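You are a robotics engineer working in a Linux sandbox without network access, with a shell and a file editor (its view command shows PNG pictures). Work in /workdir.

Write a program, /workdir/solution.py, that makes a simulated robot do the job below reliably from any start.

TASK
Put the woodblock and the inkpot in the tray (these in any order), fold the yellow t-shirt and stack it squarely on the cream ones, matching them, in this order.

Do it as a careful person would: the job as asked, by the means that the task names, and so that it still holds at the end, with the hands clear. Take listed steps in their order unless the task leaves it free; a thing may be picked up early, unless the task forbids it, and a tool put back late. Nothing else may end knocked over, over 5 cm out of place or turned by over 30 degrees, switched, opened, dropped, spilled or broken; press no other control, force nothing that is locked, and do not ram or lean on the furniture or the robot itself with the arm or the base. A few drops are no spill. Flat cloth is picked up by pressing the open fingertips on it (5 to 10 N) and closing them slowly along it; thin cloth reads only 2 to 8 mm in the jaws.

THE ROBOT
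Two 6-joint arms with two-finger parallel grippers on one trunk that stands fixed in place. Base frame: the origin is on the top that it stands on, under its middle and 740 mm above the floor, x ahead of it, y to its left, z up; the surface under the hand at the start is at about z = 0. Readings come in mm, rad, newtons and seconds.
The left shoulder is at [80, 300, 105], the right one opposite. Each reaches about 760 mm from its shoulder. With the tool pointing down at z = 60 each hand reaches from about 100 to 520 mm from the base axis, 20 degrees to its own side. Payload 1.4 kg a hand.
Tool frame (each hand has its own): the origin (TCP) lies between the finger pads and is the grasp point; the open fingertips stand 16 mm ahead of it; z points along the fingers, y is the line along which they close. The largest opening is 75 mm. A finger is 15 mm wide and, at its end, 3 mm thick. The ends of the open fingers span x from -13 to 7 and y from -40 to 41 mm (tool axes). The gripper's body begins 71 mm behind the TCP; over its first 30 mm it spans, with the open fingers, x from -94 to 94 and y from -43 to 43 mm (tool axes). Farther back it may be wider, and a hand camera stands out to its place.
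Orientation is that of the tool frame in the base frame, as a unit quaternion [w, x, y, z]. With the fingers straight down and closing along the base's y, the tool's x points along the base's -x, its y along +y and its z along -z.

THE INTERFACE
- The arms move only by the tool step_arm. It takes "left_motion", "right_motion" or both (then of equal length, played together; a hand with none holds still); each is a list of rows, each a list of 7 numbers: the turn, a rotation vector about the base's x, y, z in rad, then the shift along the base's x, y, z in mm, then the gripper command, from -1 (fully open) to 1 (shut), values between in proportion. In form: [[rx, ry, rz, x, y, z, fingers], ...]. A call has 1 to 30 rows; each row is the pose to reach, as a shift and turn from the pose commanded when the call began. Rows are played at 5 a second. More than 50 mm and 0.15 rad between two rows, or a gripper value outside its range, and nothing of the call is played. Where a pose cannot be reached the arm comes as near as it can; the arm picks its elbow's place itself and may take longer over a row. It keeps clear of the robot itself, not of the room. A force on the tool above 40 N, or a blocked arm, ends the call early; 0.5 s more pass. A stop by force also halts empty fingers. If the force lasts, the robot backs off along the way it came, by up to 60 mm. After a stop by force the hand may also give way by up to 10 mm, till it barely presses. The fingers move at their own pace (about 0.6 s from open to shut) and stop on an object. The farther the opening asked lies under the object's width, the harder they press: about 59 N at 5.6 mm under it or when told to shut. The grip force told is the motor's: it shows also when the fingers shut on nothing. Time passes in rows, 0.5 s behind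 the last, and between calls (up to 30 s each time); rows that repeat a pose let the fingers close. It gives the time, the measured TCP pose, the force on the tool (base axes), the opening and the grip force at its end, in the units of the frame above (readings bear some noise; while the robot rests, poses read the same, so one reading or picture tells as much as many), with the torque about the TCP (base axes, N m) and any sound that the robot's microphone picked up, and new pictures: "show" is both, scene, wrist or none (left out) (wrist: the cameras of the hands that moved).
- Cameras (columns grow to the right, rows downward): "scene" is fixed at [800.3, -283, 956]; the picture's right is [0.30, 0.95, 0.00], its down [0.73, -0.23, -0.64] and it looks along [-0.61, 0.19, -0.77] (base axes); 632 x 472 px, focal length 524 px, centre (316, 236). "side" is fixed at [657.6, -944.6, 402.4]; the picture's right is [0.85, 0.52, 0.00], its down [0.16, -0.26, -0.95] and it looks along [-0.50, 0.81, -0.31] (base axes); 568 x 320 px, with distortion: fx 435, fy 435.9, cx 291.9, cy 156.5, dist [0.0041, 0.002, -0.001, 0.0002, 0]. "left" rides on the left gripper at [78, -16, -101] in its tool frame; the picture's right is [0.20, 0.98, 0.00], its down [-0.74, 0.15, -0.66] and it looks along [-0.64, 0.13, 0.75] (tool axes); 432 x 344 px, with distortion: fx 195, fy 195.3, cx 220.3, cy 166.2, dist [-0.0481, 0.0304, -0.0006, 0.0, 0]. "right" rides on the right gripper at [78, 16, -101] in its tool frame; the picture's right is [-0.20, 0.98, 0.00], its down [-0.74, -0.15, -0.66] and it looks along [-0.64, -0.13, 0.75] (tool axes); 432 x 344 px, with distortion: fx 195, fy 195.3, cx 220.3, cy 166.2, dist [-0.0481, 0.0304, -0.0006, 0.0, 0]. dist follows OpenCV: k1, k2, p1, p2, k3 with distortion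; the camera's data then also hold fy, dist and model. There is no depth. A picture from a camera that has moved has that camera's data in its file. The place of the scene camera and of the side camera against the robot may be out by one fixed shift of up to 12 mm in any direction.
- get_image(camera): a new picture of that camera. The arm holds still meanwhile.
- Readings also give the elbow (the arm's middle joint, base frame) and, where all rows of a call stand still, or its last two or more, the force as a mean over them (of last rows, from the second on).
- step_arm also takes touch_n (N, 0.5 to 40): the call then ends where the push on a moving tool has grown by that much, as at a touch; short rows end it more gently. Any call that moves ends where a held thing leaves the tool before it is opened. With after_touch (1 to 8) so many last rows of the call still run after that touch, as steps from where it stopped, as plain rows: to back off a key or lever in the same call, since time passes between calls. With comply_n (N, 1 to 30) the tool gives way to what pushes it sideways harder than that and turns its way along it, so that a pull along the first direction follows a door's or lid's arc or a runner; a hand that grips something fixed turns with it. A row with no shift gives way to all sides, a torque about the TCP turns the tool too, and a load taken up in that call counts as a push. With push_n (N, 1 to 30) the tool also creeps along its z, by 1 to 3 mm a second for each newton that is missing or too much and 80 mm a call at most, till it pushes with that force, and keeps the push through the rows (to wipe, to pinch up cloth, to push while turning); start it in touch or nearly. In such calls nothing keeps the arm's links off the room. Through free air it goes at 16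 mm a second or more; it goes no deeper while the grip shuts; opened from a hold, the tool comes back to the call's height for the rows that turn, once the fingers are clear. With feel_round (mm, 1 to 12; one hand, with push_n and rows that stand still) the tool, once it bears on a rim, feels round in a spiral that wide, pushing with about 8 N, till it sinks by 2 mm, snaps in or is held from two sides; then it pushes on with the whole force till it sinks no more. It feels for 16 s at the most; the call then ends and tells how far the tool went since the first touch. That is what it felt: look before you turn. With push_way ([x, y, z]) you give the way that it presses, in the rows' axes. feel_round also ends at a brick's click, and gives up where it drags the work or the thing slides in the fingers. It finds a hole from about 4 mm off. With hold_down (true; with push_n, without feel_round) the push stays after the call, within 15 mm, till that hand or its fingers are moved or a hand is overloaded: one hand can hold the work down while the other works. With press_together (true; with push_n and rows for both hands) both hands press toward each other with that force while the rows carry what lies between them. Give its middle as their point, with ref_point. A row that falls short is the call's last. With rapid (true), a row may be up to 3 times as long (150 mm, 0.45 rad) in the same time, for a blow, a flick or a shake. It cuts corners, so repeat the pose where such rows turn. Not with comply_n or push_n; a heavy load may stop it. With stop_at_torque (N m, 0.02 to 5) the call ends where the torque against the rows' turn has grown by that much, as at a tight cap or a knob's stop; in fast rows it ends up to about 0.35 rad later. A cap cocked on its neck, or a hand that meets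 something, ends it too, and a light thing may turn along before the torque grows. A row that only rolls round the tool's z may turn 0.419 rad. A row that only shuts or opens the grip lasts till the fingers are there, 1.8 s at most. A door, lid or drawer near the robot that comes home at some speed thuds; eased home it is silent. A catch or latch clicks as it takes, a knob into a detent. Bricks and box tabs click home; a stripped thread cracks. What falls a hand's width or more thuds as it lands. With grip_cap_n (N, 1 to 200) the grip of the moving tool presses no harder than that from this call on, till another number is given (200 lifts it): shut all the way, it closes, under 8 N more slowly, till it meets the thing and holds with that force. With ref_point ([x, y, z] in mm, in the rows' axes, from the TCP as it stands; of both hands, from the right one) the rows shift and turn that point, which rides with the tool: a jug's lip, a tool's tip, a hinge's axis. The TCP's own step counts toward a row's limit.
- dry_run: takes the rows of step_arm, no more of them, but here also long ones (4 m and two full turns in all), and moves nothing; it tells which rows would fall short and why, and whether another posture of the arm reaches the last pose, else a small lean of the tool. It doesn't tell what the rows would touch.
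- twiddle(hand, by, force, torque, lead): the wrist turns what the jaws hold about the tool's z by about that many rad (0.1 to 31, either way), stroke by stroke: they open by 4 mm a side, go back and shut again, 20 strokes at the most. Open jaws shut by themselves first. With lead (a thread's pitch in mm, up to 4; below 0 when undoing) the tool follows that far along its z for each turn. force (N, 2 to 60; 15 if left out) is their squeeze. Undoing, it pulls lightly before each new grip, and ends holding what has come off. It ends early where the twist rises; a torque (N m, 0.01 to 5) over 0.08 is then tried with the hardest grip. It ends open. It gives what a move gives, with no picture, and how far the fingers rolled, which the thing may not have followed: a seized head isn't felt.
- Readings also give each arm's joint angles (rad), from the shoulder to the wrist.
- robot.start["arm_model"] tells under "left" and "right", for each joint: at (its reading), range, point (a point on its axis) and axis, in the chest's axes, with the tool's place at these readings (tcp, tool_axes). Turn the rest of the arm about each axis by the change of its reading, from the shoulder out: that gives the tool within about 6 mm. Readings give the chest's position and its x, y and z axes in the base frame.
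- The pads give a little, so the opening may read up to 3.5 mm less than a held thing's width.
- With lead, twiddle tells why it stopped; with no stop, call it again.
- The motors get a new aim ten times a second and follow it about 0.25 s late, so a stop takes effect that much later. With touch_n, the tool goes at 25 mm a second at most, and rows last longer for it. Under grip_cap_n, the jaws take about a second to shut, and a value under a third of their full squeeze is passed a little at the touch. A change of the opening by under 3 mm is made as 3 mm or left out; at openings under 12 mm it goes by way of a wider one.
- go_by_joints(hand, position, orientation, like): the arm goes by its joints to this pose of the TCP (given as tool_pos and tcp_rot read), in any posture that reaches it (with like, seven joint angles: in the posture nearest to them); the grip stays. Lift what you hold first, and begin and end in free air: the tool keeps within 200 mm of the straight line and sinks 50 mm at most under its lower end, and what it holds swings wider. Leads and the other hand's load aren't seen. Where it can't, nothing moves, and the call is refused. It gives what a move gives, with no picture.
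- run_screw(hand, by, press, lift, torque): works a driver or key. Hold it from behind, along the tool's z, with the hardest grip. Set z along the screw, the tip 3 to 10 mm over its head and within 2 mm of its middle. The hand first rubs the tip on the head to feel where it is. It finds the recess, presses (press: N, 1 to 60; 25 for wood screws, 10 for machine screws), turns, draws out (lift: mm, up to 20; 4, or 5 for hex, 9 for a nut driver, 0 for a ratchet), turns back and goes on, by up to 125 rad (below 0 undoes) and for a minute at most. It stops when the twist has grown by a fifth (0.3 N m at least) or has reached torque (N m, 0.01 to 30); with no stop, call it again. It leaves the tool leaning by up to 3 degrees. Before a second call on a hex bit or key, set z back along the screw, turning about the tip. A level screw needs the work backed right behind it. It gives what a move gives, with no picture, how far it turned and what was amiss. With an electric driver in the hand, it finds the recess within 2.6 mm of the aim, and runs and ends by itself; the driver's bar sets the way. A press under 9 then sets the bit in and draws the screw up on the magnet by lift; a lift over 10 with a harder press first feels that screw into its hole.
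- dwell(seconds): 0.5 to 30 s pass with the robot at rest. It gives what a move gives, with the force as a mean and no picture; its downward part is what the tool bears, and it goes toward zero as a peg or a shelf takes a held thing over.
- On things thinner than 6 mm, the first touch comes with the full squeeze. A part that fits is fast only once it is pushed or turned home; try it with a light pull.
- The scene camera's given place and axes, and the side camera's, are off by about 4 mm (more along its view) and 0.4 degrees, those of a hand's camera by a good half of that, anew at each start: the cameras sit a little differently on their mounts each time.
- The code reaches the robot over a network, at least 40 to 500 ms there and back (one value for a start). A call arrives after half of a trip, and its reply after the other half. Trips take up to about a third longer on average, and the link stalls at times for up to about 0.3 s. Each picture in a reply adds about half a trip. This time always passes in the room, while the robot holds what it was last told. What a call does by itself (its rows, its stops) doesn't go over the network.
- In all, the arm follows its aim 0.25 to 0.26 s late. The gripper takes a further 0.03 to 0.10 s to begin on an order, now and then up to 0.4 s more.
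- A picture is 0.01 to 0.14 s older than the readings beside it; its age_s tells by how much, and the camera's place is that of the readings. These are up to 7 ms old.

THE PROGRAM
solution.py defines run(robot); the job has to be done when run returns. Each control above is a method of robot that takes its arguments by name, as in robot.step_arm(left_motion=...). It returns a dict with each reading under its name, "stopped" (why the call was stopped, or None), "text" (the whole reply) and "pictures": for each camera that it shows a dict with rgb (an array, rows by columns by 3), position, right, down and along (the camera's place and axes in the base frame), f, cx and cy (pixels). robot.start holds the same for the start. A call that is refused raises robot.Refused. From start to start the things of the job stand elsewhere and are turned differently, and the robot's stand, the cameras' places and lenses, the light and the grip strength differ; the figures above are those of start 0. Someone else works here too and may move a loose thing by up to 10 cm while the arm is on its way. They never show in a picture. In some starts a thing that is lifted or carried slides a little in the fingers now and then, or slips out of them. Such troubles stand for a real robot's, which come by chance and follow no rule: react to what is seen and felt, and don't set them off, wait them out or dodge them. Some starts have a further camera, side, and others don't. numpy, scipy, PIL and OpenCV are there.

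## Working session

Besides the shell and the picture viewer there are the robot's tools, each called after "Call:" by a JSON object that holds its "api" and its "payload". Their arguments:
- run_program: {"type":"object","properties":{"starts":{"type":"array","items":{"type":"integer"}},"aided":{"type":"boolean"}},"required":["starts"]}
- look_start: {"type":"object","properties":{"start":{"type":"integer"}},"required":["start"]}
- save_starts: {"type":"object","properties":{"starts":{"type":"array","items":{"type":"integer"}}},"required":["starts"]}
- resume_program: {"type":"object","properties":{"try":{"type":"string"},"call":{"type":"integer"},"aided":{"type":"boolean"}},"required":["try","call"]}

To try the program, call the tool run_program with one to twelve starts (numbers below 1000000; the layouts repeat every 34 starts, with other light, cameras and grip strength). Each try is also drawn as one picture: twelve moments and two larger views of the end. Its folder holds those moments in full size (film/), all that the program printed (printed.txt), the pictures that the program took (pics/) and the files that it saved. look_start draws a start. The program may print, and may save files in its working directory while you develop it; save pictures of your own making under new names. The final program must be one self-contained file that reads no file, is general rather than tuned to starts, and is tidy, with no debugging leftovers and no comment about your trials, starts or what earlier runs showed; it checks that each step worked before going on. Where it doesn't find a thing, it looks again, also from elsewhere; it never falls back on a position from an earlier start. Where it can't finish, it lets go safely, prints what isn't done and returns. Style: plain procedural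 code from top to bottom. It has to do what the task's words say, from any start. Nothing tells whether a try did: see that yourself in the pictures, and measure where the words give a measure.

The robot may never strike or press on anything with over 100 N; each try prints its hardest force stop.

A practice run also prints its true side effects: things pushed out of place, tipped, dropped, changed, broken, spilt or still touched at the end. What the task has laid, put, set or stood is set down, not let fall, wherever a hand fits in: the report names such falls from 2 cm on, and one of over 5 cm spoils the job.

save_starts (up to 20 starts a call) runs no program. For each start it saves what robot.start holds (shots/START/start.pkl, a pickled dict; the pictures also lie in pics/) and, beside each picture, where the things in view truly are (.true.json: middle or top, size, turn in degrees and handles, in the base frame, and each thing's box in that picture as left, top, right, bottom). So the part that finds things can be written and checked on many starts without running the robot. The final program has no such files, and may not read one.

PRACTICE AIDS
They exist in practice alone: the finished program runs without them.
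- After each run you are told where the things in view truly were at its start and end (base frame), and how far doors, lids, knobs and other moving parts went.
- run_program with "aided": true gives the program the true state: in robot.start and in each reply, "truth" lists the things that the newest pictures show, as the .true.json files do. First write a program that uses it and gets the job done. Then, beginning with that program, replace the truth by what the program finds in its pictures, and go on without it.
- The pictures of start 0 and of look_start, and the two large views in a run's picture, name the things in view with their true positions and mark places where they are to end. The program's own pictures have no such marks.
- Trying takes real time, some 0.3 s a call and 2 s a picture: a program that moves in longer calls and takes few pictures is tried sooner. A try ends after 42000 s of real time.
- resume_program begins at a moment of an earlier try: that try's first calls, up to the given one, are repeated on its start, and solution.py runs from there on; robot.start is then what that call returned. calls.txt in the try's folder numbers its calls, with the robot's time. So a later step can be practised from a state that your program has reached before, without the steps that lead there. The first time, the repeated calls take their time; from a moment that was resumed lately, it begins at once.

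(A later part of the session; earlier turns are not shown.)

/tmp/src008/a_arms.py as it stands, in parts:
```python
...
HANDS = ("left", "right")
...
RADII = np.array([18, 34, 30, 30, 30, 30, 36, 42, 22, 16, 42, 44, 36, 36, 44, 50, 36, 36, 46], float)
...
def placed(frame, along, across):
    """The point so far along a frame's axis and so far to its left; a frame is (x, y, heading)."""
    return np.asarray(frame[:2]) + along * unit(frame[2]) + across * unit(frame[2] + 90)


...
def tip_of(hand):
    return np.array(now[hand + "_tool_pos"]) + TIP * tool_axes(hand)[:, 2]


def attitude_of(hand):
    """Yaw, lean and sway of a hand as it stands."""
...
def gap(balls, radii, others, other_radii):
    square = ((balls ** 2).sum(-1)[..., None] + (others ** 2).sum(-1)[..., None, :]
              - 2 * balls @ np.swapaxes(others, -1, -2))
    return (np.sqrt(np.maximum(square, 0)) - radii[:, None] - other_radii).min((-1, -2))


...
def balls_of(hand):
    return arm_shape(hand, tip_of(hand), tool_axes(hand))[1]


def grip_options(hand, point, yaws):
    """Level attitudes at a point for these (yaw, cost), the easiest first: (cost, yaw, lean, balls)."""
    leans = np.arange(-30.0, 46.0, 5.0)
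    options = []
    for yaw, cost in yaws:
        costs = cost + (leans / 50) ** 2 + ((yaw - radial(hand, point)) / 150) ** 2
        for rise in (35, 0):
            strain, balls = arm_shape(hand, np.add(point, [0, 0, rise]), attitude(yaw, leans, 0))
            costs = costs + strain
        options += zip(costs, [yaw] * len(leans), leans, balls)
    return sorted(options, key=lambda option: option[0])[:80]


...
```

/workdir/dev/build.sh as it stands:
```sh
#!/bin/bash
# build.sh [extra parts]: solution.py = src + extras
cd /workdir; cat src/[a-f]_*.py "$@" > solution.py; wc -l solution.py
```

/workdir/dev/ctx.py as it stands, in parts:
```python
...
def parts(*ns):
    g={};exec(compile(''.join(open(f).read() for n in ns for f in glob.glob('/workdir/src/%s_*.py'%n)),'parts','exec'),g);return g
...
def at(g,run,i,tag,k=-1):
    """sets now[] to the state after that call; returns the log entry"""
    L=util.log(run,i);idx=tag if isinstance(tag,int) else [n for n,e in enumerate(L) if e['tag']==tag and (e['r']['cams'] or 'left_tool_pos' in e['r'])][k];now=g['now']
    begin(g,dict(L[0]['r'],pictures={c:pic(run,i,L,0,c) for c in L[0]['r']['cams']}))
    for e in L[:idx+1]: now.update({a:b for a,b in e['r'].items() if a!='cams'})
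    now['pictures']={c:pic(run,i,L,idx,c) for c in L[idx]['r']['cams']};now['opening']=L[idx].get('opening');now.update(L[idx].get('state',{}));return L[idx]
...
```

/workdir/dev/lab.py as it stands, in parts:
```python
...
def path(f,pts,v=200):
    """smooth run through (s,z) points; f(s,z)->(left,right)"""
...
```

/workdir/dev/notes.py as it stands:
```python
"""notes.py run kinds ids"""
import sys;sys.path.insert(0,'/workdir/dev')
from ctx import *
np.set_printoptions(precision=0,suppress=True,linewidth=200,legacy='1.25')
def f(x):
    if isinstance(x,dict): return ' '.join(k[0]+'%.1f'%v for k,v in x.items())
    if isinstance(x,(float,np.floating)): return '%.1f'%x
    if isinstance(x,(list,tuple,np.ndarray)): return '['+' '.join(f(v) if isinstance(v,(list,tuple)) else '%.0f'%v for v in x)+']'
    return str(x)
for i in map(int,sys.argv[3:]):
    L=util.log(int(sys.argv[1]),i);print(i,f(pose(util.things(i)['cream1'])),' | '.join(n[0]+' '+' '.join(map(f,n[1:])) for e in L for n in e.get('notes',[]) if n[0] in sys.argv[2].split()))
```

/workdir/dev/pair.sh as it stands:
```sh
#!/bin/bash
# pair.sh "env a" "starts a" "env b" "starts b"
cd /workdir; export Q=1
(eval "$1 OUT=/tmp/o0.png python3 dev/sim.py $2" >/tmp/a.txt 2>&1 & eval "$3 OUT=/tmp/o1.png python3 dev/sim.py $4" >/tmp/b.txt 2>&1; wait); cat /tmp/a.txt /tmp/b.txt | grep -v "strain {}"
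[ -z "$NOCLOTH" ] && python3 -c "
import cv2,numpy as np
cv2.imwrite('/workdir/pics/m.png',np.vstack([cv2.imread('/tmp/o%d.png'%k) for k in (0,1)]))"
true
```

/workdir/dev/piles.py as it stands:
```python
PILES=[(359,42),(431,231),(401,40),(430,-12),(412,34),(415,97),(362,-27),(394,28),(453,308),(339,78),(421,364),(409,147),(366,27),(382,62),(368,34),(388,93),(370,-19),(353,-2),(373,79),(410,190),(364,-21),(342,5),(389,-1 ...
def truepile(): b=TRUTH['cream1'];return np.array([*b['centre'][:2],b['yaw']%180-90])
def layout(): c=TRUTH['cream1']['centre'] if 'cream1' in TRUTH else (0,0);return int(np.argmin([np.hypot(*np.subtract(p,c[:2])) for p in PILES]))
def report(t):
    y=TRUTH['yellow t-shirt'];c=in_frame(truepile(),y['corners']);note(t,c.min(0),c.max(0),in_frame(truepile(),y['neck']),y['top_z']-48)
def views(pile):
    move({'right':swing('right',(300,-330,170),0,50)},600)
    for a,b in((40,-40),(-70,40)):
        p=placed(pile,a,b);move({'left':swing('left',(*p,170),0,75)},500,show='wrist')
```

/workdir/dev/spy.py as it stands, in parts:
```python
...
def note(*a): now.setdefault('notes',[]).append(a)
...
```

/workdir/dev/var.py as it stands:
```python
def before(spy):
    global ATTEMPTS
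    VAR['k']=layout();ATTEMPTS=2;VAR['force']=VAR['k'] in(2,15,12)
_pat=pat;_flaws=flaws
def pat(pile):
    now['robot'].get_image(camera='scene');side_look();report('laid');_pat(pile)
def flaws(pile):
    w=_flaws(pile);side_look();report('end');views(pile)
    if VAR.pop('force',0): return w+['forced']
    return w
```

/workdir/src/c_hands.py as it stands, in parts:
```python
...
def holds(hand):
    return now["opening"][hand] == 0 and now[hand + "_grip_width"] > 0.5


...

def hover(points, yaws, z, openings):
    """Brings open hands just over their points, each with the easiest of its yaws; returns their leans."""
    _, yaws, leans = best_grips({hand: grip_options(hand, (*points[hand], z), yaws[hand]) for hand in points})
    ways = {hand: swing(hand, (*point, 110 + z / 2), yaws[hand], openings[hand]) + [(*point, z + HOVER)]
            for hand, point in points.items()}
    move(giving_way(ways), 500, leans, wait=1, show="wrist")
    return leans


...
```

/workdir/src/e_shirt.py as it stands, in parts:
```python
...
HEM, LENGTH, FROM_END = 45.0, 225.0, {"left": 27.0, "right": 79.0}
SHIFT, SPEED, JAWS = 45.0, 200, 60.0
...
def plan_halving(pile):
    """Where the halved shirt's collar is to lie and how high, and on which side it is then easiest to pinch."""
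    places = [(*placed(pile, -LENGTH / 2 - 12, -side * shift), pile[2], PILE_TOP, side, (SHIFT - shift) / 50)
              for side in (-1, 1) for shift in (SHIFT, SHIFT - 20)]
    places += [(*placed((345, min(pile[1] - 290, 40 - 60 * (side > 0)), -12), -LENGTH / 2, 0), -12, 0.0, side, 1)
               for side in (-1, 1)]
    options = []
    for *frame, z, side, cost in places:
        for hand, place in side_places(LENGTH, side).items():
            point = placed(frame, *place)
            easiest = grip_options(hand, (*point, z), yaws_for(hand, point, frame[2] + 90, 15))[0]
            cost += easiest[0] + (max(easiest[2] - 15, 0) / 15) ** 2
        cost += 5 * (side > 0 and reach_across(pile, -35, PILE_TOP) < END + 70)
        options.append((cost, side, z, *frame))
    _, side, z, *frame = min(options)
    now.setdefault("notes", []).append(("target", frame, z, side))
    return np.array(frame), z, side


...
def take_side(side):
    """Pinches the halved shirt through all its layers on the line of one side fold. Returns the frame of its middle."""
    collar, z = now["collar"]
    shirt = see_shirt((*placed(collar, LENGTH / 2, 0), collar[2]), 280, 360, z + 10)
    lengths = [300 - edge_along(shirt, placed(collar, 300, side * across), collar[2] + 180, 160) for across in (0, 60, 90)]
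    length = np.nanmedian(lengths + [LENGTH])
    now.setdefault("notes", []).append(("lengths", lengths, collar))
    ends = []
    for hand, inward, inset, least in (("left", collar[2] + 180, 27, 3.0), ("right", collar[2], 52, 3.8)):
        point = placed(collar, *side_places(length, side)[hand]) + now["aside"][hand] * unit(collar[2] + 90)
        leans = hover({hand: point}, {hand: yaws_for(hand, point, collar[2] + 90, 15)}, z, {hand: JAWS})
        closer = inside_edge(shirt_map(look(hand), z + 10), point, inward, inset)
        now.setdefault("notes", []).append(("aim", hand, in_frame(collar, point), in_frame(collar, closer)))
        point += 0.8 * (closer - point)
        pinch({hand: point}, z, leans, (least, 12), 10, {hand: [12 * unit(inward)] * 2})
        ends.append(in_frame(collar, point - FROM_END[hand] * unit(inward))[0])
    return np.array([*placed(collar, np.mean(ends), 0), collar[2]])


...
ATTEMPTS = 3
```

```bash
cd /workdir; sed -i 's/< END + 70)/< END + 35)/' src/e_shirt.py; dev/build.sh dev/spy.py dev/piles.py dev/var.py; S='SET="find_collar=lambda s,g,d,h:(1,g);inside_edge=lambda s,p,i,n:p"'; N="target" NOCLOTH=1 dev/pair.sh "$S" "2 4 12 1 " "$S" "15 16 21 8" 2>&1 | cut -c1-520
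```

```text
1092 solution.py
Stopped: the shirt does not come out neat. Not done: fold and stack the shirt.
start 2 time 197.6 calls 92 cpu 17.6 {('fold_sides.let_go', 'gap'): 11, ('pat.hover', 'right', 'jump'): 0.73} 
('target', [267.5, 89.0, 0.0], 48.0, -1)
Stopped: the shirt does not come out neat. Not done: fold and stack the shirt.
start 4 time 197.4 calls 92 cpu 18.0 {} 
('target', [286.5950220615078, -11.136877757688481, 0.0], 48.0, 1)
Stopped: the shirt does not come out neat. Not done: fold and stack the shirt.
start 12 time 192.0 calls 88 cpu 18.6 {} 
('target', [238.5950220615078, -16.726244484623045, 0.0], 48.0, 1)
Stopped: the shirt does not come out neat. Not done: fold and stack the shirt.
start 1 time 192.6 calls 87 cpu 18.4 {('take_side.hover', 'gap'): 8, ('take_side.pinch', 'gap'): 12, ('fold_sides.carry', 'left', 'jump'): 1.04} 
('target', [234.95839491744687, -30.609934783002075, -12], 0.0, 1)
   strain {('take_side.hover', 'l'): 3.7, ('take_side.pinch', 'l'): 2.8, ('fold_sides.carry', 'r'): 3.7}
Stopped: the shirt does not come out neat. Not done: fold and stack the shirt.
start 15 time 191.4 calls 88 cpu 16.6 {} 
('target', [243.01425990542214, 98.80304776031947, 16.0], 48.0, -1)
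   strain {('lay_down.carry', 'l'): 2.7}
Stopped: the shirt does not come out neat. Not done: fold and stack the shirt.
start 16 time 199.0 calls 92 cpu 18.2 {} 
('target', [244.95248896924608, -51.13687775768848, 0.0], 48.0, 1)
Stopped: the shirt does not come out neat. Not done: fold and stack the shirt.
start 21 time 211.6 calls 95 cpu 21.4 {} 
('target', [220.32275784695247, -57.70043232011187, 7.0], 48.0, 1)
Stopped: the shirt does not come out neat. Not done: fold and stack the shirt.
start 8 time 187.0 calls 87 cpu 17.8 {('take_side.hover', 'gap'): 14, ('take_side.pinch', 'gap'): 15} 
('target', [234.95839491744687, 35.390065216997925, -12], 0.0, -1)
   strain {('fold_sides.carry', 'r'): 2.7, ('take_shoulders.hover', 'r'): 3.3}
```

```bash
cd /workdir; python3 - <<'EOF'
def sub(f,a,b):
    s=open(f).read();assert s.count(a)==1,(f,a);open(f,'w').write(s.replace(a,b))
sub('src/e_shirt.py','''    places += [(*placed((345, min(pile[1] - 290, 40 - 60 * (side > 0)), -12), -LENGTH / 2, 0), -12, 0.0, side, 1)
               for side in (-1, 1)]''','''    places += [(235, min(pile[1] - 300, -30 - 50 * side), 3, 0.0, side, 1) for side in (-1, 1)]''')
EOF
dev/build.sh dev/spy.py dev/piles.py dev/var.py; S='SET="find_collar=lambda s,g,d,h:(1,g);inside_edge=lambda s,p,i,n:p;flaws=lambda p:[]"'; N="target" NOCLOTH=1 dev/pair.sh "$S" "1 19 11" "$S" "8 10 29" 2>&1 | cut -c1-520
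```

```text
1091 solution.py
start 1 time 102.1 calls 46 cpu 9.7 {('take_side.hover', 'gap'): 13, ('take_side.pinch', 'gap'): 7} 
('target', [235, -80, 3], 0.0, 1)
   strain {('take_side.pinch', 'r'): 2.9, ('take_side.pinch', 'l'): 4.7, ('fold_sides.carry', 'r'): 3.3}
start 19 time 100.7 calls 46 cpu 9.0 {('take_side.hover', 'gap'): 12, ('take_side.pinch', 'gap'): 5} 
('target', [235, -104.13687775768847, 3], 0.0, 1)
   strain {('take_side.pinch', 'r'): 3.4, ('take_side.pinch', 'l'): 5.2}
start 11 time 112.1 calls 49 cpu 10.6 {('lay_down.carry', 'left', 'jump'): 0.64, ('fold_sides.let_go', 'gap'): 13} 
('target', [256.1648732932532, 149.70466009132014, 20.0], 48.0, -1)
start 8 time 99.9 calls 46 cpu 9.6 {} 
('target', [235, 2.0, 3], 0.0, -1)
   strain {('take_side.pinch', 'l'): 2.6, ('fold_sides.carry', 'r'): 2.7}
start 10 time 103.3 calls 46 cpu 9.3 {('take_side.hover', 'gap'): 14, ('take_side.pinch', 'gap'): 9} 
('target', [235, 20, 3], 0.0, -1)
   strain {('take_side.pinch', 'l'): 3.3, ('fold_sides.carry', 'r'): 2.8}
start 29 time 100.9 calls 46 cpu 9.5 {('take_side.hover', 'gap'): 6, ('take_side.pinch', 'gap'): 1} 
('target', [235, 20, 3], 0.0, -1)
   strain {('take_side.hover', 'r'): 3.1, ('take_side.hover', 'l'): 4.3, ('take_side.pinch', 'r'): 5.3, ('take_side.pinch', 'l'): 8.4, ('fold_sides.carry', 'r'): 3.4}
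```

```bash
cd /workdir; cat > /tmp/gap.py <<'EOF'
_pinch=pinch
def pinch(points,z,leans,*a):
    _pinch(points,z,leans,*a)
    if list(points)==['right'] and holds('left'): note('att',*[np.round([*tip_of(h),*attitude_of(h)]) for h in HANDS],round(gap(balls_of('left'),RADII,balls_of('right'),RADII)))
find_collar=lambda s,g,d,h:(1,g);inside_edge=lambda s,p,i,n:p;flaws=lambda p:[];pat=lambda p:0
EOF
dev/build.sh dev/spy.py dev/piles.py dev/var.py /tmp/gap.py; N="att" NOCLOTH=1 dev/pair.sh "" "1 19 11 0 14" "" "8 10 29 3 24" 2>&1 | grep att | cut -c1-220; python3 - <<'EOF'
import sys;sys.path.insert(0,'/workdir/dev')
from ctx import *
g=parts('a','b','c');globals().update({k:v for k,v in g.items() if k[0]!='_'});np.set_printoptions(precision=0,suppress=True,linewidth=200,legacy='1.25')
for i in (68,73,77,87,92,81):
    at(g,8,i,'take_side.pinch');print(i,*[np.round([*tip_of(h),*attitude_of(h)]) for h in HANDS],round(gap(balls_of('left'),RADII,balls_of('right'),RADII)))
EOF
```

```text
1096 solution.py
('att', array([445.,  30.,   0.,   3.,   0., -45.]), array([334.,  24.,   0.,   3.,  -0.,   0.]), 5)
('att', array([433.,   1.,  -0.,   3.,  -0., -45.]), array([324.,  -5.,   0.,   3.,  -0.,   0.]), 4)
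('att', array([462., 107.,  48.,  20.,   0., -55.]), array([361.,  76.,  48.,  20.,  20.,   0.]), 26)
('att', array([412., 100.,  48.,   0.,   0., -55.]), array([301., 100.,  48.,   5.,  20.,  -0.]), 29)
('att', array([397., -33.,  48., -10., -15., -50.]), array([303., -12.,  48., -10.,  -0.,   0.]), 17)
('att', array([455., -69.,  -0.,  -2.,   0., -45.]), array([339., -75.,   0.,   3.,  -0.,   0.]), 14)
('att', array([444., -71.,   0.,  -2.,  -5., -40.]), array([337., -77.,   0.,   3.,  -0.,   0.]), 9)
('att', array([409., -66.,   0.,   3., -10., -40.]), array([319., -71.,  -0.,   3.,  -0.,   0.]), 1)
('att', array([479.,  30.,  48.,  -7.,  15., -55.]), array([378.,  53.,  48.,  -2.,  20.,   0.]), 20)
('att', array([453.,  47.,  48.,   7.,   0., -55.]), array([350.,  36.,  48.,   7.,  10.,  -0.]), 25)
68 [455.  80.  56.  -1.   0. -56.] [345.  81.  59.   5.  21.   1.] 35
73 [507.  36.  51.  -1.   5. -55.] [390.  35.  55.   2.  22.   0.] 37
77 [424.  19.  63.   6.  -0. -60.] [308.   2.  51.  10.   6.   0.] 32
87 [456. -30.  15. -13.   5. -50.] [329.   6.   7. -12.   1.   2.] 11
92 [505.  77.  55.   7.   5. -55.] [379.  65.  56.   8.  23.   3.] 37
81 [483.   4.  56.  -2.   5. -56.] [373.  19.  59.   2.  12.   4.] 28
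```

```bash
cd /workdir; python3 - <<'EOF'
def sub(f,a,b):
    s=open(f).read();assert s.count(a)==1,(f,a);open(f,'w').write(s.replace(a,b))
sub('src/a_arms.py','def grip_options(hand, point, yaws):','def grip_options(hand, point, yaws, wish=0):')
sub('src/a_arms.py','costs = cost + (leans / 50) ** 2','costs = cost + ((leans - wish) / 50) ** 2')
sub('src/c_hands.py','def hover(points, yaws, z, openings):','def hover(points, yaws, z, openings, wish=0):')
sub('src/c_hands.py','(*points[hand], z), yaws[hand])','(*points[hand], z), yaws[hand], wish)')
sub('src/e_shirt.py','''    for hand, inward, inset, least in (("left", collar[2] + 180, 27, 3.0), ("right", collar[2], 52, 3.8)):''','''    for hand, inward, inset, least, wish in (("left", collar[2] + 180, 27, 3.0, 0), ("right", collar[2], 52, 3.8, 18)):''')
sub('src/e_shirt.py','z, {hand: JAWS})','z, {hand: JAWS}, wish)')
EOF
dev/build.sh dev/spy.py dev/piles.py dev/var.py /tmp/gap.py; N="att" NOCLOTH=1 dev/pair.sh "" "1 19 0 14" "" "8 29 3 24" 2>&1 | grep -v target | cut -c1-220; dev/build.sh dev/spy.py dev/piles.py dev/var.py
```

```text
1096 solution.py
start 1 time 88.8 calls 43 cpu 8.5 {('take_side.hover', 'gap'): 14} 
('att', array([445.,  30.,  -0.,   3.,  10., -45.]), array([329.,  24.,   0.,   3.,  20.,   0.]), 14)
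   strain {('fold_sides.carry', 'r'): 3.8}
start 19 time 87.6 calls 43 cpu 8.6 {('take_side.hover', 'gap'): 13} 
('att', array([433.,   1.,   0.,   3.,  10., -45.]), array([319.,  -5.,   0.,   3.,  20.,  -0.]), 13)
start 0 time 91.2 calls 44 cpu 9.2 {} 
('att', array([412., 100.,  48.,   0.,   0., -55.]), array([301., 100.,  48.,   5.,  20.,  -0.]), 29)
start 14 time 90.2 calls 44 cpu 9.2 {('fold_sides.carry', 'gap'): 15, ('fold_sides.let_go', 'gap'): 10} 
('att', array([397., -33.,  48., -10.,  -0., -55.]), array([298., -11.,  48., -10.,  20.,  -0.]), 27)
start 8 time 86.8 calls 43 cpu 8.7 {('take_side.hover', 'gap'): 12} 
('att', array([455., -69.,  -0.,  -2.,  15., -40.]), array([334., -76.,   0.,   3.,  20.,   0.]), 16)
   strain {('fold_sides.carry', 'r'): 2.7}
start 29 time 88.0 calls 43 cpu 8.8 {('take_side.hover', 'gap'): 12, ('take_side.pinch', 'gap'): 11} 
('att', array([409., -66.,   0.,   3.,   5., -45.]), array([314., -71.,  -0.,   3.,  20.,   0.]), 8)
   strain {('take_side.pinch', 'l'): 2.9, ('fold_sides.carry', 'r'): 3.4}
start 3 time 89.2 calls 44 cpu 9.1 {} 
('att', array([479.,  30.,  48.,  -7.,  -0., -55.]), array([377.,  53.,  48.,  -7.,  25.,  -0.]), 23)
start 24 time 90.0 calls 44 cpu 9.4 {} 
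('att', array([453.,  47.,  48.,   7.,   0., -55.]), array([348.,  36.,  48.,   7.,  20.,   0.]), 29)
1091 solution.py
```

Call:
{"api": "run_program", "payload": {"starts": [138,140,143,148,150,151,152,154,156,157,137,144], "aided": true}}

```text
start 138: the program ran to its end; ended at 142 s after 59 calls; force stops 0; side effects: none; picture: runs/010_start138/film.png
truly, at the start (base frame, mm): woodblock middle [435.0, 218.0, 10.0], turned -82.0 degrees; tray top [208.0, 39.0, 10.0], turned 90.0 degrees; inkpot middle [345.0, 228.0, 20.0], turned -68.0 degrees; yellow t-shirt middle [174.0, -576.0, 32.0], its own corners (two of the hem, then the upper outer ends) [[251.0, -596.0, 1.0], [180.0, -582.0, 1.0], [158.0, -467.0, 1.0], [203.0, -666.0, 1.0]], the middle of its top edge [102.0, -529.0, 5.0], 20% lying open; folded cream t-shirt middle [401.0, 40.0, 37.0], turned 90.0 degrees; folded cream t-shirt middle [394.0, 39.0, 16.0], turned 89.0 degrees; purple block middle [350.0, 555.0, 12.0], turned -178.0 degrees; stock board middle [338.0, 38.0, 3.0], turned 90.0 degrees; tray middle [208.0, 39.0, 17.0], turned 90.0 degrees; address label middle [215.0, 615.0, 75.0], turned 90.0 degrees; label feeder middle [189.0, 615.0, 38.0], turned 90.0 degrees
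truly, at the end (base frame, mm): woodblock middle [205.0, 74.0, 20.0], turned 0.0 degrees; tray top [208.0, 39.0, 10.0], turned 90.0 degrees; inkpot middle [207.0, -3.0, 30.0], turned -54.0 degrees; yellow t-shirt middle [346.0, -302.0, 18.0], its own corners (two of the hem, then the upper outer ends) [[360.0, -446.0, 1.0], [388.0, -293.0, 11.0], [359.0, -173.0, 4.0], [313.0, -381.0, 1.0]], the middle of its top edge [214.0, -249.0, 2.0], 41% lying open; tray middle [208.0, 39.0, 17.0], turned 90.0 degrees; stock board middle [338.0, 38.0, 3.0], turned 90.0 degrees; folded cream t-shirt middle [394.0, 39.0, 16.0], turned 89.0 degrees; folded cream t-shirt middle [401.0, 40.0, 37.0], turned 90.0 degrees; flat gouge middle [169.0, -355.0, -300.0], turned -180.0 degrees; fine gouge middle [171.0, -240.0, -300.0], turned -180.0 degrees; round gouge middle [10.0, -385.0, -300.0], turned -180.0 degrees; vee gouge middle [10.0, -305.0, -300.0], turned -180.0 degrees; wooden tool case middle [116.0, -10.0, -292.0], turned 90.0 degrees; tool case board middle [96.0, -10.0, -312.0], turned 90.0 degrees; wide gouge middle [11.0, -225.0, -300.0], turned -180.0 degrees
The shirt is not neat yet: the fingers do not get hold of the shirt.
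The shirt is not neat yet: the fingers do not get hold of the shirt.
Stopped: the shirt does not come out neat. Not done: fold and stack the shirt.

start 140: the program ran to its end; ended at 151 s after 64 calls; force stops 0; side effects: none; picture: runs/010_start140/film.png
truly, at the start (base frame, mm): woodblock middle [417.0, 227.0, 10.0], turned -98.0 degrees; tray top [219.0, 41.0, 10.0], turned 87.0 degrees; inkpot middle [352.0, 205.0, 20.0], turned -94.0 degrees; yellow t-shirt middle [300.0, -626.0, 32.0], its own corners (two of the hem, then the upper outer ends) [[379.0, -619.0, 1.0], [307.0, -630.0, 1.0], [248.0, -529.0, 1.0], [357.0, -702.0, 1.0]], the middle of its top edge [216.0, -607.0, 5.0], 21% lying open; folded cream t-shirt middle [412.0, 34.0, 37.0], turned 88.0 degrees; purple block middle [350.0, 555.0, 12.0], turned -178.0 degrees; folded cream t-shirt middle [405.0, 35.0, 16.0], turned 87.0 degrees; stock board middle [349.0, 35.0, 3.0], turned 87.0 degrees; tray middle [219.0, 41.0, 17.0], turned 87.0 degrees; address label middle [215.0, 615.0, 75.0], turned 90.0 degrees; label feeder middle [189.0, 615.0, 38.0], turned 90.0 degrees
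truly, at the end (base frame, mm): woodblock middle [213.0, 79.0, 20.0], turned 0.0 degrees; tray top [219.0, 41.0, 10.0], turned 87.0 degrees; inkpot middle [212.0, -5.0, 30.0], turned -79.0 degrees; yellow t-shirt middle [439.0, 23.0, 61.0], its own corners (two of the hem, then the upper outer ends) [[406.0, 63.0, 49.0], [393.0, 107.0, 58.0], [421.0, 2.0, 65.0], [428.0, 16.0, 48.0]], the middle of its top edge [323.0, 36.0, 49.0], 27% lying open; folded cream t-shirt middle [414.0, 33.0, 37.0], turned 87.0 degrees; stock board middle [349.0, 34.0, 3.0], turned 87.0 degrees; folded cream t-shirt middle [406.0, 34.0, 16.0], turned 86.0 degrees; tray middle [219.0, 41.0, 17.0], turned 87.0 degrees

start 143: the program ran to its end; ended at 144 s after 60 calls; force stops 0; side effects: none; picture: runs/010_start143/film.png
truly, at the start (base frame, mm): woodblock middle [472.0, 314.0, 10.0], turned -93.0 degrees; tray top [201.0, 31.0, 10.0], turned 88.0 degrees; inkpot middle [328.0, 274.0, 20.0], turned -104.0 degrees; yellow t-shirt middle [213.0, -518.0, 32.0], its own corners (two of the hem, then the upper outer ends) [[291.0, -501.0, 1.0], [221.0, -520.0, 1.0], [150.0, -427.0, 1.0], [279.0, -585.0, 1.0]], the middle of its top edge [127.0, -508.0, 5.0], 20% lying open; folded cream t-shirt middle [394.0, 28.0, 37.0], turned 89.0 degrees; folded cream t-shirt middle [387.0, 28.0, 16.0], turned 88.0 degrees; stock board middle [331.0, 28.0, 3.0], turned 88.0 degrees; tray middle [201.0, 31.0, 17.0], turned 88.0 degrees; purple block middle [350.0, 655.0, 12.0], turned -178.0 degrees
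truly, at the end (base frame, mm): woodblock middle [200.0, 70.0, 20.0], turned 179.0 degrees; tray top [201.0, 31.0, 10.0], turned 88.0 degrees; inkpot middle [204.0, -7.0, 30.0], turned -99.0 degrees; yellow t-shirt middle [421.0, 28.0, 60.0], its own corners (two of the hem, then the upper outer ends) [[370.0, 57.0, 49.0], [364.0, 64.0, 55.0], [372.0, -6.0, 57.0], [471.0, 63.0, 49.0]], the middle of its top edge [313.0, 16.0, 53.0], 26% lying open; folded cream t-shirt middle [395.0, 27.0, 37.0], turned 88.0 degrees; stock board middle [331.0, 27.0, 3.0], turned 88.0 degrees; folded cream t-shirt middle [387.0, 28.0, 16.0], turned 87.0 degrees; tray middle [201.0, 31.0, 17.0], turned 88.0 degrees
STOP take_side.pinch stopped in row 5 (left hand): the held thing left the tool; the commanded pose is now the measured one []
STOP pat.hover None ['left hand out of reach, approached as far as the arm can: row 1 (row 1: the arm would meet the other arm; short by 11.0 ']
STOP pat.pat None ['left hand out of reach, approached as far as the arm can: row 1 (row 1: the arm would meet the other arm; short by 44.0 ']
STOP pat.hover None ['left hand out of reach, approached as far as the arm can: row 1 (row 1: the arm would meet the other arm; short by 18.0 ', 'right hand out of reach, approached as far as the arm can: row 1 (row 1: the arm would meet the other arm; short by 5.0 ']

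start 148: the program ran to its end; ended at 205 s after 84 calls; force stops 0; side effects: none; picture: runs/010_start148/film.png
truly, at the start (base frame, mm): woodblock middle [459.0, 205.0, 10.0], turned -82.0 degrees; tray top [172.0, 21.0, 10.0], turned 91.0 degrees; inkpot middle [360.0, 197.0, 20.0], turned -74.0 degrees; yellow t-shirt middle [213.0, -536.0, 32.0], its own corners (two of the hem, then the upper outer ends) [[292.0, -542.0, 1.0], [219.0, -540.0, 1.0], [177.0, -431.0, 1.0], [257.0, -619.0, 1.0]], the middle of its top edge [133.0, -502.0, 5.0], 21% lying open; folded cream t-shirt middle [366.0, 27.0, 37.0], turned 92.0 degrees; purple block middle [350.0, 555.0, 12.0], turned -178.0 degrees; folded cream t-shirt middle [357.0, 25.0, 16.0], turned 91.0 degrees; stock board middle [302.0, 24.0, 3.0], turned 91.0 degrees; address label middle [215.0, 615.0, 75.0], turned 90.0 degrees; tray middle [172.0, 21.0, 17.0], turned 91.0 degrees; label feeder middle [189.0, 615.0, 38.0], turned 90.0 degrees
truly, at the end (base frame, mm): woodblock middle [170.0, 51.0, 20.0], turned 4.0 degrees; tray top [173.0, 21.0, 10.0], turned 91.0 degrees; inkpot middle [175.0, -21.0, 30.0], turned -58.0 degrees; yellow t-shirt middle [347.0, -318.0, 19.0], its own corners (two of the hem, then the upper outer ends) [[382.0, -369.0, 2.0], [385.0, -301.0, 2.0], [368.0, -202.0, 6.0], [349.0, -399.0, 23.0]], the middle of its top edge [217.0, -283.0, 2.0], 34% lying open; stock board middle [303.0, 24.0, 3.0], turned 91.0 degrees; folded cream t-shirt middle [358.0, 25.0, 16.0], turned 90.0 degrees; folded cream t-shirt middle [367.0, 27.0, 37.0], turned 91.0 degrees; tray middle [173.0, 21.0, 17.0], turned 91.0 degrees; flat gouge middle [169.0, -355.0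, -300.0], turned -180.0 degrees; fine gouge middle [171.0, -240.0, -300.0], turned -180.0 degrees; tool case board middle [96.0, -10.0, -312.0], turned 90.0 degrees
truly, parts that move: door lever turns from 0 (shut) to 40 (open) degrees: -0 at the start, -0 to -0 on the way, -0 at the end
The shirt is not neat yet: forced.
The shirt is not neat yet: the fingers do not get hold of the shirt.
Stopped: the shirt does not come out neat. Not done: fold and stack the shirt.

start 150: the program ran to its end; ended at 139 s after 59 calls; force stops 0; side effects: none; picture: runs/010_start150/film.png
truly, at the start (base frame, mm): woodblock middle [413.0, 316.0, 10.0], turned -69.0 degrees; tray top [179.0, 75.0, 10.0], turned 77.0 degrees; inkpot middle [343.0, 276.0, 20.0], turned -111.0 degrees; yellow t-shirt middle [213.0, -529.0, 32.0], its own corners (two of the hem, then the upper outer ends) [[292.0, -524.0, 1.0], [220.0, -533.0, 1.0], [162.0, -431.0, 1.0], [269.0, -606.0, 1.0]], the middle of its top edge [129.0, -508.0, 5.0], 21% lying open; folded cream t-shirt middle [368.0, 34.0, 37.0], turned 78.0 degrees; folded cream t-shirt middle [362.0, 38.0, 16.0], turned 76.0 degrees; stock board middle [306.0, 46.0, 3.0], turned 77.0 degrees; tray middle [179.0, 75.0, 17.0], turned 77.0 degrees; purple block middle [350.0, 655.0, 12.0], turned -178.0 degrees
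truly, at the end (base frame, mm): woodblock middle [186.0, 111.0, 20.0], turned -12.0 degrees; tray top [179.0, 75.0, 10.0], turned 77.0 degrees; inkpot middle [170.0, 41.0, 30.0], turned -115.0 degrees; yellow t-shirt middle [406.0, 29.0, 64.0], its own corners (two of the hem, then the upper outer ends) [[479.0, 83.0, 51.0], [349.0, -12.0, 57.0], [435.0, 41.0, 72.0], [387.0, 74.0, 51.0]], the middle of its top edge [288.0, 50.0, 49.0], 26% lying open; folded cream t-shirt middle [369.0, 34.0, 37.0], turned 78.0 degrees; stock board middle [306.0, 46.0, 3.0], turned 77.0 degrees; folded cream t-shirt middle [362.0, 38.0, 16.0], turned 76.0 degrees; tray middle [179.0, 75.0, 17.0], turned 77.0 degrees
STOP take_side.pinch stopped in row 5 (left hand): the held thing left the tool; the commanded pose is now the measured one []
STOP fold_sides.let_go None ['right hand out of reach, approached as far as the arm can: row 4 (row 4: the arm would meet the other arm; short by 25.0']

start 151: the program ran to its end; ended at 149 s after 67 calls; force stops 0; side effects: none; picture: runs/010_start151/film.png
truly, at the start (base frame, mm): woodblock middle [483.0, 276.0, 10.0], turned -99.0 degrees; tray top [200.0, 47.0, 10.0], turned 103.0 degrees; inkpot middle [351.0, 307.0, 20.0], turned -83.0 degrees; yellow t-shirt middle [324.0, -491.0, 32.0], its own corners (two of the hem, then the upper outer ends) [[402.0, -480.0, 1.0], [331.0, -494.0, 1.0], [267.0, -396.0, 1.0], [384.0, -563.0, 1.0]], the middle of its top edge [239.0, -475.0, 5.0], 21% lying open; folded cream t-shirt middle [388.0, 93.0, 37.0], turned 104.0 degrees; folded cream t-shirt middle [380.0, 85.0, 16.0], turned 102.0 degrees; stock board middle [326.0, 77.0, 3.0], turned 103.0 degrees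; tray middle [200.0, 47.0, 17.0], turned 103.0 degrees; purple block middle [350.0, 655.0, 12.0], turned -178.0 degrees
truly, at the end (base frame, mm): woodblock middle [191.0, 86.0, 20.0], turned -165.0 degrees; tray top [200.0, 47.0, 10.0], turned 103.0 degrees; inkpot middle [209.0, 6.0, 30.0], turned -71.0 degrees; yellow t-shirt middle [394.0, 91.0, 60.0], its own corners (two of the hem, then the upper outer ends) [[375.0, 52.0, 53.0], [276.0, 97.0, 28.0], [370.0, 113.0, 49.0], [451.0, 121.0, 54.0]], the middle of its top edge [307.0, 56.0, 54.0], 29% lying open; stock board middle [327.0, 76.0, 3.0], turned 103.0 degrees; tray middle [200.0, 47.0, 17.0], turned 103.0 degrees; folded cream t-shirt middle [383.0, 83.0, 16.0], turned 102.0 degrees; folded cream t-shirt middle [408.0, 87.0, 37.0], turned 101.0 degrees; fine gouge middle [171.0, -140.0, -300.0], turned -180.0 degrees; tool case board middle [96.0, 90.0, -312.0], turned 90.0 degrees
The shirt is not neat yet: forced.
The shirt is not neat yet: the fingers do not get hold of the shirt.
Stopped: the shirt does not come out neat. Not done: fold and stack the shirt.

start 152: the program ran to its end; ended at 135 s after 60 calls; force stops 1, the hardest at 50 N; side effects: none; picture: runs/010_start152/film.png
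truly, at the start (base frame, mm): woodblock middle [475.0, 235.0, 10.0], turned -87.0 degrees; tray top [177.0, -2.0, 10.0], turned 84.0 degrees; inkpot middle [342.0, 230.0, 20.0], turned -72.0 degrees; yellow t-shirt middle [239.0, -659.0, 32.0], its own corners (two of the hem, then the upper outer ends) [[318.0, -655.0, 1.0], [246.0, -663.0, 1.0], [190.0, -560.0, 1.0], [293.0, -737.0, 1.0]], the middle of its top edge [155.0, -636.0, 5.0], 21% lying open; purple block middle [350.0, 555.0, 12.0], turned -178.0 degrees; folded cream t-shirt middle [370.0, -19.0, 37.0], turned 85.0 degrees; folded cream t-shirt middle [363.0, -16.0, 16.0], turned 84.0 degrees; stock board middle [307.0, -15.0, 3.0], turned 84.0 degrees; tray middle [177.0, -2.0, 17.0], turned 84.0 degrees; label feeder middle [189.0, 615.0, 38.0], turned 90.0 degrees
truly, at the end (base frame, mm): woodblock middle [182.0, 41.0, 20.0], turned 174.0 degrees; tray top [178.0, -2.0, 10.0], turned 84.0 degrees; inkpot middle [173.0, -38.0, 30.0], turned -65.0 degrees; yellow t-shirt middle [391.0, -16.0, 58.0], its own corners (two of the hem, then the upper outer ends) [[319.0, 3.0, 49.0], [311.0, 62.0, 53.0], [434.0, 15.0, 49.0], [409.0, -2.0, 49.0]], the middle of its top edge [285.0, -12.0, 52.0], 31% lying open; folded cream t-shirt middle [371.0, -19.0, 37.0], turned 85.0 degrees; stock board middle [307.0, -15.0, 3.0], turned 84.0 degrees; folded cream t-shirt middle [364.0, -15.0, 16.0], turned 84.0 degrees; tray middle [178.0, -2.0, 17.0], turned 84.0 degrees
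STOP stow.pick_up stopped in row 3 (left hand): the force on the tool passed its limit at 50 N (the readings are from after the stop); the commanded pose is now the measured one []

start 154: the program ran to its end; ended at 255 s after 100 calls; force stops 0; side effects: none; picture: runs/010_start154/film.png
truly, at the start (base frame, mm): woodblock middle [479.0, 284.0, 10.0], turned -85.0 degrees; tray top [182.0, 49.0, 10.0], turned 98.0 degrees; inkpot middle [379.0, 313.0, 20.0], turned -102.0 degrees; yellow t-shirt middle [323.0, -510.0, 32.0], its own corners (two of the hem, then the upper outer ends) [[401.0, -499.0, 1.0], [330.0, -513.0, 1.0], [266.0, -415.0, 1.0], [383.0, -582.0, 1.0]], the middle of its top edge [238.0, -493.0, 5.0], 21% lying open; folded cream t-shirt middle [373.0, 79.0, 37.0], turned 99.0 degrees; folded cream t-shirt middle [364.0, 70.0, 16.0], turned 97.0 degrees; stock board middle [311.0, 68.0, 3.0], turned 98.0 degrees; tray middle [182.0, 49.0, 17.0], turned 98.0 degrees; purple block middle [350.0, 655.0, 12.0], turned -178.0 degrees
truly, at the end (base frame, mm): woodblock middle [181.0, 93.0, 20.0], turned 11.0 degrees; tray top [183.0, 49.0, 10.0], turned 98.0 degrees; inkpot middle [186.0, 11.0, 30.0], turned -110.0 degrees; yellow t-shirt middle [387.0, 88.0, 62.0], its own corners (two of the hem, then the upper outer ends) [[336.0, 64.0, 56.0], [393.0, 80.0, 55.0], [386.0, 109.0, 49.0], [430.0, 23.0, 53.0]], the middle of its top edge [266.0, 102.0, 64.0], 30% lying open; folded cream t-shirt middle [377.0, 74.0, 37.0], turned 99.0 degrees; stock board middle [312.0, 67.0, 3.0], turned 98.0 degrees; folded cream t-shirt middle [366.0, 69.0, 16.0], turned 97.0 degrees; tray middle [183.0, 49.0, 17.0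], turned 98.0 degrees
The shirt is not neat yet: its size is not that of the pile, its edges are not those of the pile.
The shirt is not neat yet: its size is not that of the pile.
Stopped: the shirt does not come out neat. Not done: fold and stack the shirt.

start 156: the program ran to its end; ended at 148 s after 61 calls; force stops 0; side effects: none; picture: runs/010_start156/film.png
truly, at the start (base frame, mm): woodblock middle [398.0, 214.0, 10.0], turned -75.0 degrees; tray top [170.0, -15.0, 10.0], turned 88.0 degrees; inkpot middle [322.0, 236.0, 20.0], turned -108.0 degrees; yellow t-shirt middle [225.0, -648.0, 32.0], its own corners (two of the hem, then the upper outer ends) [[304.0, -653.0, 1.0], [231.0, -652.0, 1.0], [188.0, -544.0, 1.0], [270.0, -731.0, 1.0]], the middle of its top edge [145.0, -615.0, 5.0], 20% lying open; purple block middle [350.0, 555.0, 12.0], turned -178.0 degrees; folded cream t-shirt middle [364.0, -21.0, 37.0], turned 88.0 degrees; folded cream t-shirt middle [357.0, -20.0, 16.0], turned 87.0 degrees; stock board middle [300.0, -20.0, 3.0], turned 88.0 degrees; address label middle [215.0, 615.0, 75.0], turned 90.0 degrees; tray middle [170.0, -15.0, 17.0], turned 88.0 degrees; label feeder middle [189.0, 615.0, 38.0], turned 90.0 degrees
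truly, at the end (base frame, mm): woodblock middle [170.0, 22.0, 20.0], turned -6.0 degrees; tray top [170.0, -16.0, 10.0], turned 88.0 degrees; inkpot middle [169.0, -55.0, 30.0], turned -100.0 degrees; yellow t-shirt middle [341.0, -332.0, 15.0], its own corners (two of the hem, then the upper outer ends) [[375.0, -482.0, 4.0], [385.0, -296.0, 1.0], [391.0, -148.0, 12.0], [314.0, -416.0, 1.0]], the middle of its top edge [200.0, -283.0, 2.0], 46% lying open; stock board middle [301.0, -22.0, 3.0], turned 88.0 degrees; folded cream t-shirt middle [357.0, -20.0, 16.0], turned 87.0 degrees; folded cream t-shirt middle [366.0, -19.0, 37.0], turned 89.0 degrees; tray middle [170.0, -16.0, 17.0], turned 88.0 degrees; fine gouge middle [171.0, -240.0, -300.0], turned -180.0 degrees; flat gouge middle [169.0, -355.0, -300.0], turned -180.0 degrees; tool case board middle [96.0, -10.0, -312.0], turned 90.0 degrees
The shirt is not neat yet: the fingers do not get hold of the shirt.
The shirt is not neat yet: the fingers do not get hold of the shirt.
Stopped: the shirt does not come out neat. Not done: fold and stack the shirt.

start 157: the program ran to its end; ended at 138 s after 57 calls; force stops 0; side effects: none; picture: runs/010_start157/film.png
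truly, at the start (base frame, mm): woodblock middle [433.0, 279.0, 10.0], turned -105.0 degrees; tray top [150.0, -19.0, 10.0], turned 96.0 degrees; inkpot middle [282.0, 274.0, 20.0], turned -77.0 degrees; yellow t-shirt middle [148.0, -576.0, 32.0], its own corners (two of the hem, then the upper outer ends) [[227.0, -576.0, 1.0], [154.0, -580.0, 1.0], [103.0, -475.0, 1.0], [198.0, -656.0, 1.0]], the middle of its top edge [65.0, -550.0, 5.0], 20% lying open; folded cream t-shirt middle [342.0, 5.0, 37.0], turned 97.0 degrees; folded cream t-shirt middle [333.0, -3.0, 16.0], turned 96.0 degrees; stock board middle [279.0, -5.0, 3.0], turned 96.0 degrees; purple block middle [300.0, 605.0, 12.0], turned -178.0 degrees; tray middle [150.0, -19.0, 17.0], turned 96.0 degrees; address label middle [165.0, 665.0, 75.0], turned 90.0 degrees
truly, at the end (base frame, mm): woodblock middle [138.0, 11.0, 20.0], turned 3.0 degrees; tray top [150.0, -19.0, 10.0], turned 96.0 degrees; inkpot middle [156.0, -61.0, 30.0], turned -61.0 degrees; yellow t-shirt middle [352.0, 4.0, 60.0], its own corners (two of the hem, then the upper outer ends) [[289.0, 10.0, 53.0], [279.0, 63.0, 57.0], [334.0, -9.0, 66.0], [323.0, 25.0, 48.0]], the middle of its top edge [236.0, -12.0, 49.0], 28% lying open; folded cream t-shirt middle [342.0, 4.0, 37.0], turned 96.0 degrees; stock board middle [279.0, -5.0, 3.0], turned 96.0 degrees; folded cream t-shirt middle [333.0, -3.0, 16.0], turned 95.0 degrees; tray middle [150.0, -19.0, 17.0], turned 96.0 degrees

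start 137: the program ran to its end; ended at 127 s after 55 calls; force stops 0; side effects: none; picture: runs/010_start137/film.png
truly, at the start (base frame, mm): woodblock middle [525.0, 487.0, 10.0], turned -99.0 degrees; tray top [247.0, 291.0, 10.0], turned 71.0 degrees; inkpot middle [369.0, 470.0, 20.0], turned -79.0 degrees; yellow t-shirt middle [354.0, -316.0, 32.0], its own corners (two of the hem, then the upper outer ends) [[433.0, -307.0, 1.0], [361.0, -319.0, 1.0], [300.0, -219.0, 1.0], [413.0, -390.0, 1.0]], the middle of its top edge [270.0, -297.0, 5.0], 20% lying open; address label middle [265.0, 915.0, 75.0], turned 90.0 degrees; purple block middle [400.0, 855.0, 12.0], turned -178.0 degrees; label feeder middle [239.0, 915.0, 38.0], turned 90.0 degrees; tray middle [247.0, 291.0, 17.0], turned 71.0 degrees; stock board middle [370.0, 249.0, 3.0], turned 71.0 degrees; folded cream t-shirt middle [431.0, 231.0, 37.0], turned 72.0 degrees; folded cream t-shirt middle [425.0, 232.0, 16.0], turned 71.0 degrees
truly, at the end (base frame, mm): woodblock middle [251.0, 327.0, 20.0], turned 156.0 degrees; tray top [247.0, 291.0, 10.0], turned 71.0 degrees; inkpot middle [227.0, 249.0, 30.0], turned -132.0 degrees; yellow t-shirt middle [443.0, 243.0, 60.0], its own corners (two of the hem, then the upper outer ends) [[420.0, 297.0, 49.0], [425.0, 324.0, 57.0], [486.0, 310.0, 59.0], [465.0, 237.0, 50.0]], the middle of its top edge [338.0, 271.0, 56.0], 27% lying open; folded cream t-shirt middle [431.0, 231.0, 37.0], turned 72.0 degrees; stock board middle [370.0, 249.0, 3.0], turned 71.0 degrees; folded cream t-shirt middle [425.0, 232.0, 16.0], turned 71.0 degrees; tray middle [247.0, 291.0, 17.0], turned 71.0 degrees
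truly, parts that move: door lever turns from 0 (shut) to 40 (open) degrees: -0 at the start, -0 to -0 on the way, -0 at the end

start 144: the program ran to its end; ended at 212 s after 87 calls; force stops 0; side effects: none; picture: runs/010_start144/film.png
truly, at the start (base frame, mm): woodblock middle [487.0, 557.0, 10.0], turned -61.0 degrees; tray top [260.0, 307.0, 10.0], turned 90.0 degrees; inkpot middle [375.0, 519.0, 20.0], turned -121.0 degrees; yellow t-shirt middle [277.0, -207.0, 32.0], its own corners (two of the hem, then the upper outer ends) [[356.0, -217.0, 1.0], [283.0, -212.0, 1.0], [248.0, -100.0, 1.0], [316.0, -293.0, 1.0]], the middle of its top edge [200.0, -168.0, 5.0], 21% lying open; tray middle [260.0, 307.0, 17.0], turned 90.0 degrees; address label middle [265.0, 965.0, 75.0], turned 90.0 degrees; label feeder middle [239.0, 965.0, 38.0], turned 90.0 degrees; purple block middle [400.0, 905.0, 12.0], turned -178.0 degrees; stock board middle [389.0, 307.0, 3.0], turned 90.0 degrees; folded cream t-shirt middle [453.0, 308.0, 37.0], turned 90.0 degrees; folded cream t-shirt middle [446.0, 307.0, 16.0], turned 89.0 degrees
truly, at the end (base frame, mm): woodblock middle [253.0, 344.0, 20.0], turned -92.0 degrees; tray top [260.0, 307.0, 10.0], turned 90.0 degrees; inkpot middle [259.0, 266.0, 30.0], turned -156.0 degrees; yellow t-shirt middle [483.0, 294.0, 62.0], its own corners (two of the hem, then the upper outer ends) [[410.0, 233.0, 56.0], [446.0, 257.0, 49.0], [491.0, 259.0, 49.0], [510.0, 267.0, 59.0]], the middle of its top edge [392.0, 322.0, 77.0], 26% lying open; folded cream t-shirt middle [453.0, 308.0, 37.0], turned 90.0 degrees; stock board middle [390.0, 307.0, 3.0], turned 90.0 degrees; folded cream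 t-shirt middle [446.0, 307.0, 16.0], turned 89.0 degrees; tray middle [260.0, 307.0, 17.0], turned 90.0 degrees
The shirt is not neat yet: the fingers do not get hold of the shirt.
```

```bash
cd /workdir; cp -r src dev/src010
python3 dev/notes.py 10 "held" 138 140 143 148 150 151 152 154 156 157 137 144 | sed 's/held //g'; python3 dev/notes.py 10 "collar1 collar2" 138 148 151 156 144 | cut -c1-600
```

```text
138 [401 40 0] r3.1 | l0.0 r2.3 | l0.0 | l0.0 | l1.9 r2.5 | l0.0 r1.9 | l0.0 | l0.0
140 [412 34 -2] r2.4 | l2.2 r2.4 | l6.2 | r3.6 | r3.6 | r7.2
143 [394 28 -1] r1.7 | l2.6 r2.3 | l13.9 | l8.1 | r8.1
148 [366 27 2] r2.9 | l2.0 r2.2 | l7.1 | r7.1 | l2.0 r3.8 | r2.8 | l0.0 r2.1 | l0.0 | l0.0
150 [368 34 -12] r2.5 | l1.9 r2.4 | l13.3 | l8.8 | r4.4
151 [388 93 14] r2.4 | l2.0 r2.0 | l7.5 | r8.2 | l0.0 r0.0 | l0.0 r0.0 | l0.0 r0.0
152 [370 -19 -5] r2.4 | l2.2 r2.2 | l8.8 | r8.6
154 [373 79 9] r2.2 | l1.8 r2.2 | l8.8 | r6.9 | l1.8 r2.2 | l2.6 r1.8 | l5.6 | r5.4
156 [364 -21 -2] r2.8 | l0.0 r2.5 | l0.0 | l0.0 | l2.5 r2.5 | l0.0 r2.2 | l0.0 | l0.0
157 [342 5 7] r3.2 | l2.6 r2.2 | l6.6 | r8.6
137 [431 231 -18] r2.5 | l2.1 r2.3 | l7.1 | r8.0
144 [453 308 0] r2.4 | l1.9 r0.0 | r0.0 | r0.0 | l1.7 r1.7 | l1.4 r2.2 | l1.7 | l2.2 r0.0 | r1.9 | l6.7 | r7.7
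138 [401 40 0] collar1 2.4 [195 -227 -24] [227 -280 -12] | collar2 3.2 [-26 -7] | collar2 2.0 [2 -3] | collar1 1.2 [193 -224 -23] [195 -227 -24] | collar2 2.8 [19 -11] | collar2 1.1 [1 -6] | collar1 3.4 [185 -233 -13] [204 -243 -15] | collar2 3.1 [-19 -11] | collar2 1.9 [8 -5]
148 [366 27 2] collar1 1.0 [204 -239 -22] [221 -280 -12] | collar2 3.1 [4 -17] | collar2 2.3 [0 7] | collar1 3.2 [253 28 -10] [249 18 3] | collar2 2.7 [-6 -20] | collar2 2.1 [-8 17] | collar1 3.5 [209 -267 -11] [206 -267 -18] | collar2 3.4 [-2 -11] | collar2 2.8 [-1 11]
151 [388 93 14] collar1 1.5 [201 -269 -5] [200 -275 -12] | collar2 2.1 [10 -1] | collar2 2.1 [8 -0] | collar1 4.0 [256 40 18] [270 62 15] | collar2 2.6 [13 11] | collar2 3.2 [7 -25]
156 [364 -21 -2] collar1 0.8 [208 -245 -16] [218 -280 -12] | collar2 2.8 [-19 20] | collar2 2.5 [-10 10] | collar1 2.1 [209 -251 -12] [208 -245 -16] | collar2 2.3 [-10 -3] | collar2 1.9 [-13 16] | collar1 3.3 [196 -279 -11] [207 -284 -16] | collar2 3.7 [-4 -14] | collar2 2.4 [-7 12]
144 [453 308 0] collar1 2.0 [181 -48 -15] [205 -52 -12] | collar2 2.0 [9 -2] | collar2 3.1 [-24 9] | collar1 0.6 [185 -43 -18] [181 -48 -15] | collar2 1.4 [9 -2] | collar2 2.0 [-2 24] | collar1 2.9 [183 6 -4] [205 16 -12] | collar2 2.6 [10 -19] | collar2 3.3 [-3 13]
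```

```bash
cd /workdir; python3 dev/notes.py 10 "laid end outline" 140 143 148 150 151 152 154 157 137 144 | cut -c1-420
```

```text
140 [412 34 -2] laid [-97 -84] [123 92] [-89 3] 54.0 | outline [-97 -98] [112 88] 87.2 | end [-96 -86] [119 91] [-91 -2] 49.0
143 [394 28 -1] laid [-97 -86] [127 93] [-84 -11] 42.0 | outline [-93 -103] [131 101] 81.1 | end [-95 -90] [130 92] [-82 -14] 36.0
148 [366 27 2] laid [-110 -76] [101 93] [-98 -3] 45.0 | outline [-115 -91] [104 100] 86.4 | end [-106 -86] [101 94] [-96 -14] 35.0
150 [368 34 -12] laid [-93 -75] [113 78] [-84 4] 65.0 | outline [-101 -82] [118 98] 80.3 | end [-91 -79] [120 85] [-83 -1] 46.0
151 [388 93 14] laid [-126 -95] [99 103] [-96 -13] 58.0 | outline [-118 -99] [100 118] 80.2 | end [-125 -95] [98 106] [-100 -14] 45.0
152 [370 -19 -5] laid [-101 -95] [118 98] [-86 1] 49.0 | outline [-97 -98] [119 114] 85.2 | end [-100 -99] [117 100] [-86 -1] 34.0
154 [373 79 9] laid [-99 -85] [115 98] [-91 0] 81.0 | outline [-101 -122] [123 97] 85.5 | end [-94 -104] [125 97] [-93 -3] 33.0 | laid [-103 -79] [113 74] [-105 43] 52.0 | outline [-110 -114] [119 114] 82.0 | end [-102 -78] [96 96] [-105 45] 41.0
157 [342 5 7] laid [-105 -91] [107 80] [-108 -2] 52.0 | outline [-113 -93] [118 87] 93.0 | end [-104 -95] [107 83] [-107 -5] 33.0
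137 [431 231 -18] laid [-117 -75] [104 88] [-100 11] 56.0 | outline [-106 -85] [103 107] 84.8 | end [-104 -79] [103 105] [-101 9] 38.0
144 [453 308 0] laid [-64 -97] [128 71] [-58 13] 61.0 | outline [-89 -113] [122 81] 82.8 | end [-71 -104] [123 72] [-61 14] 42.0
```

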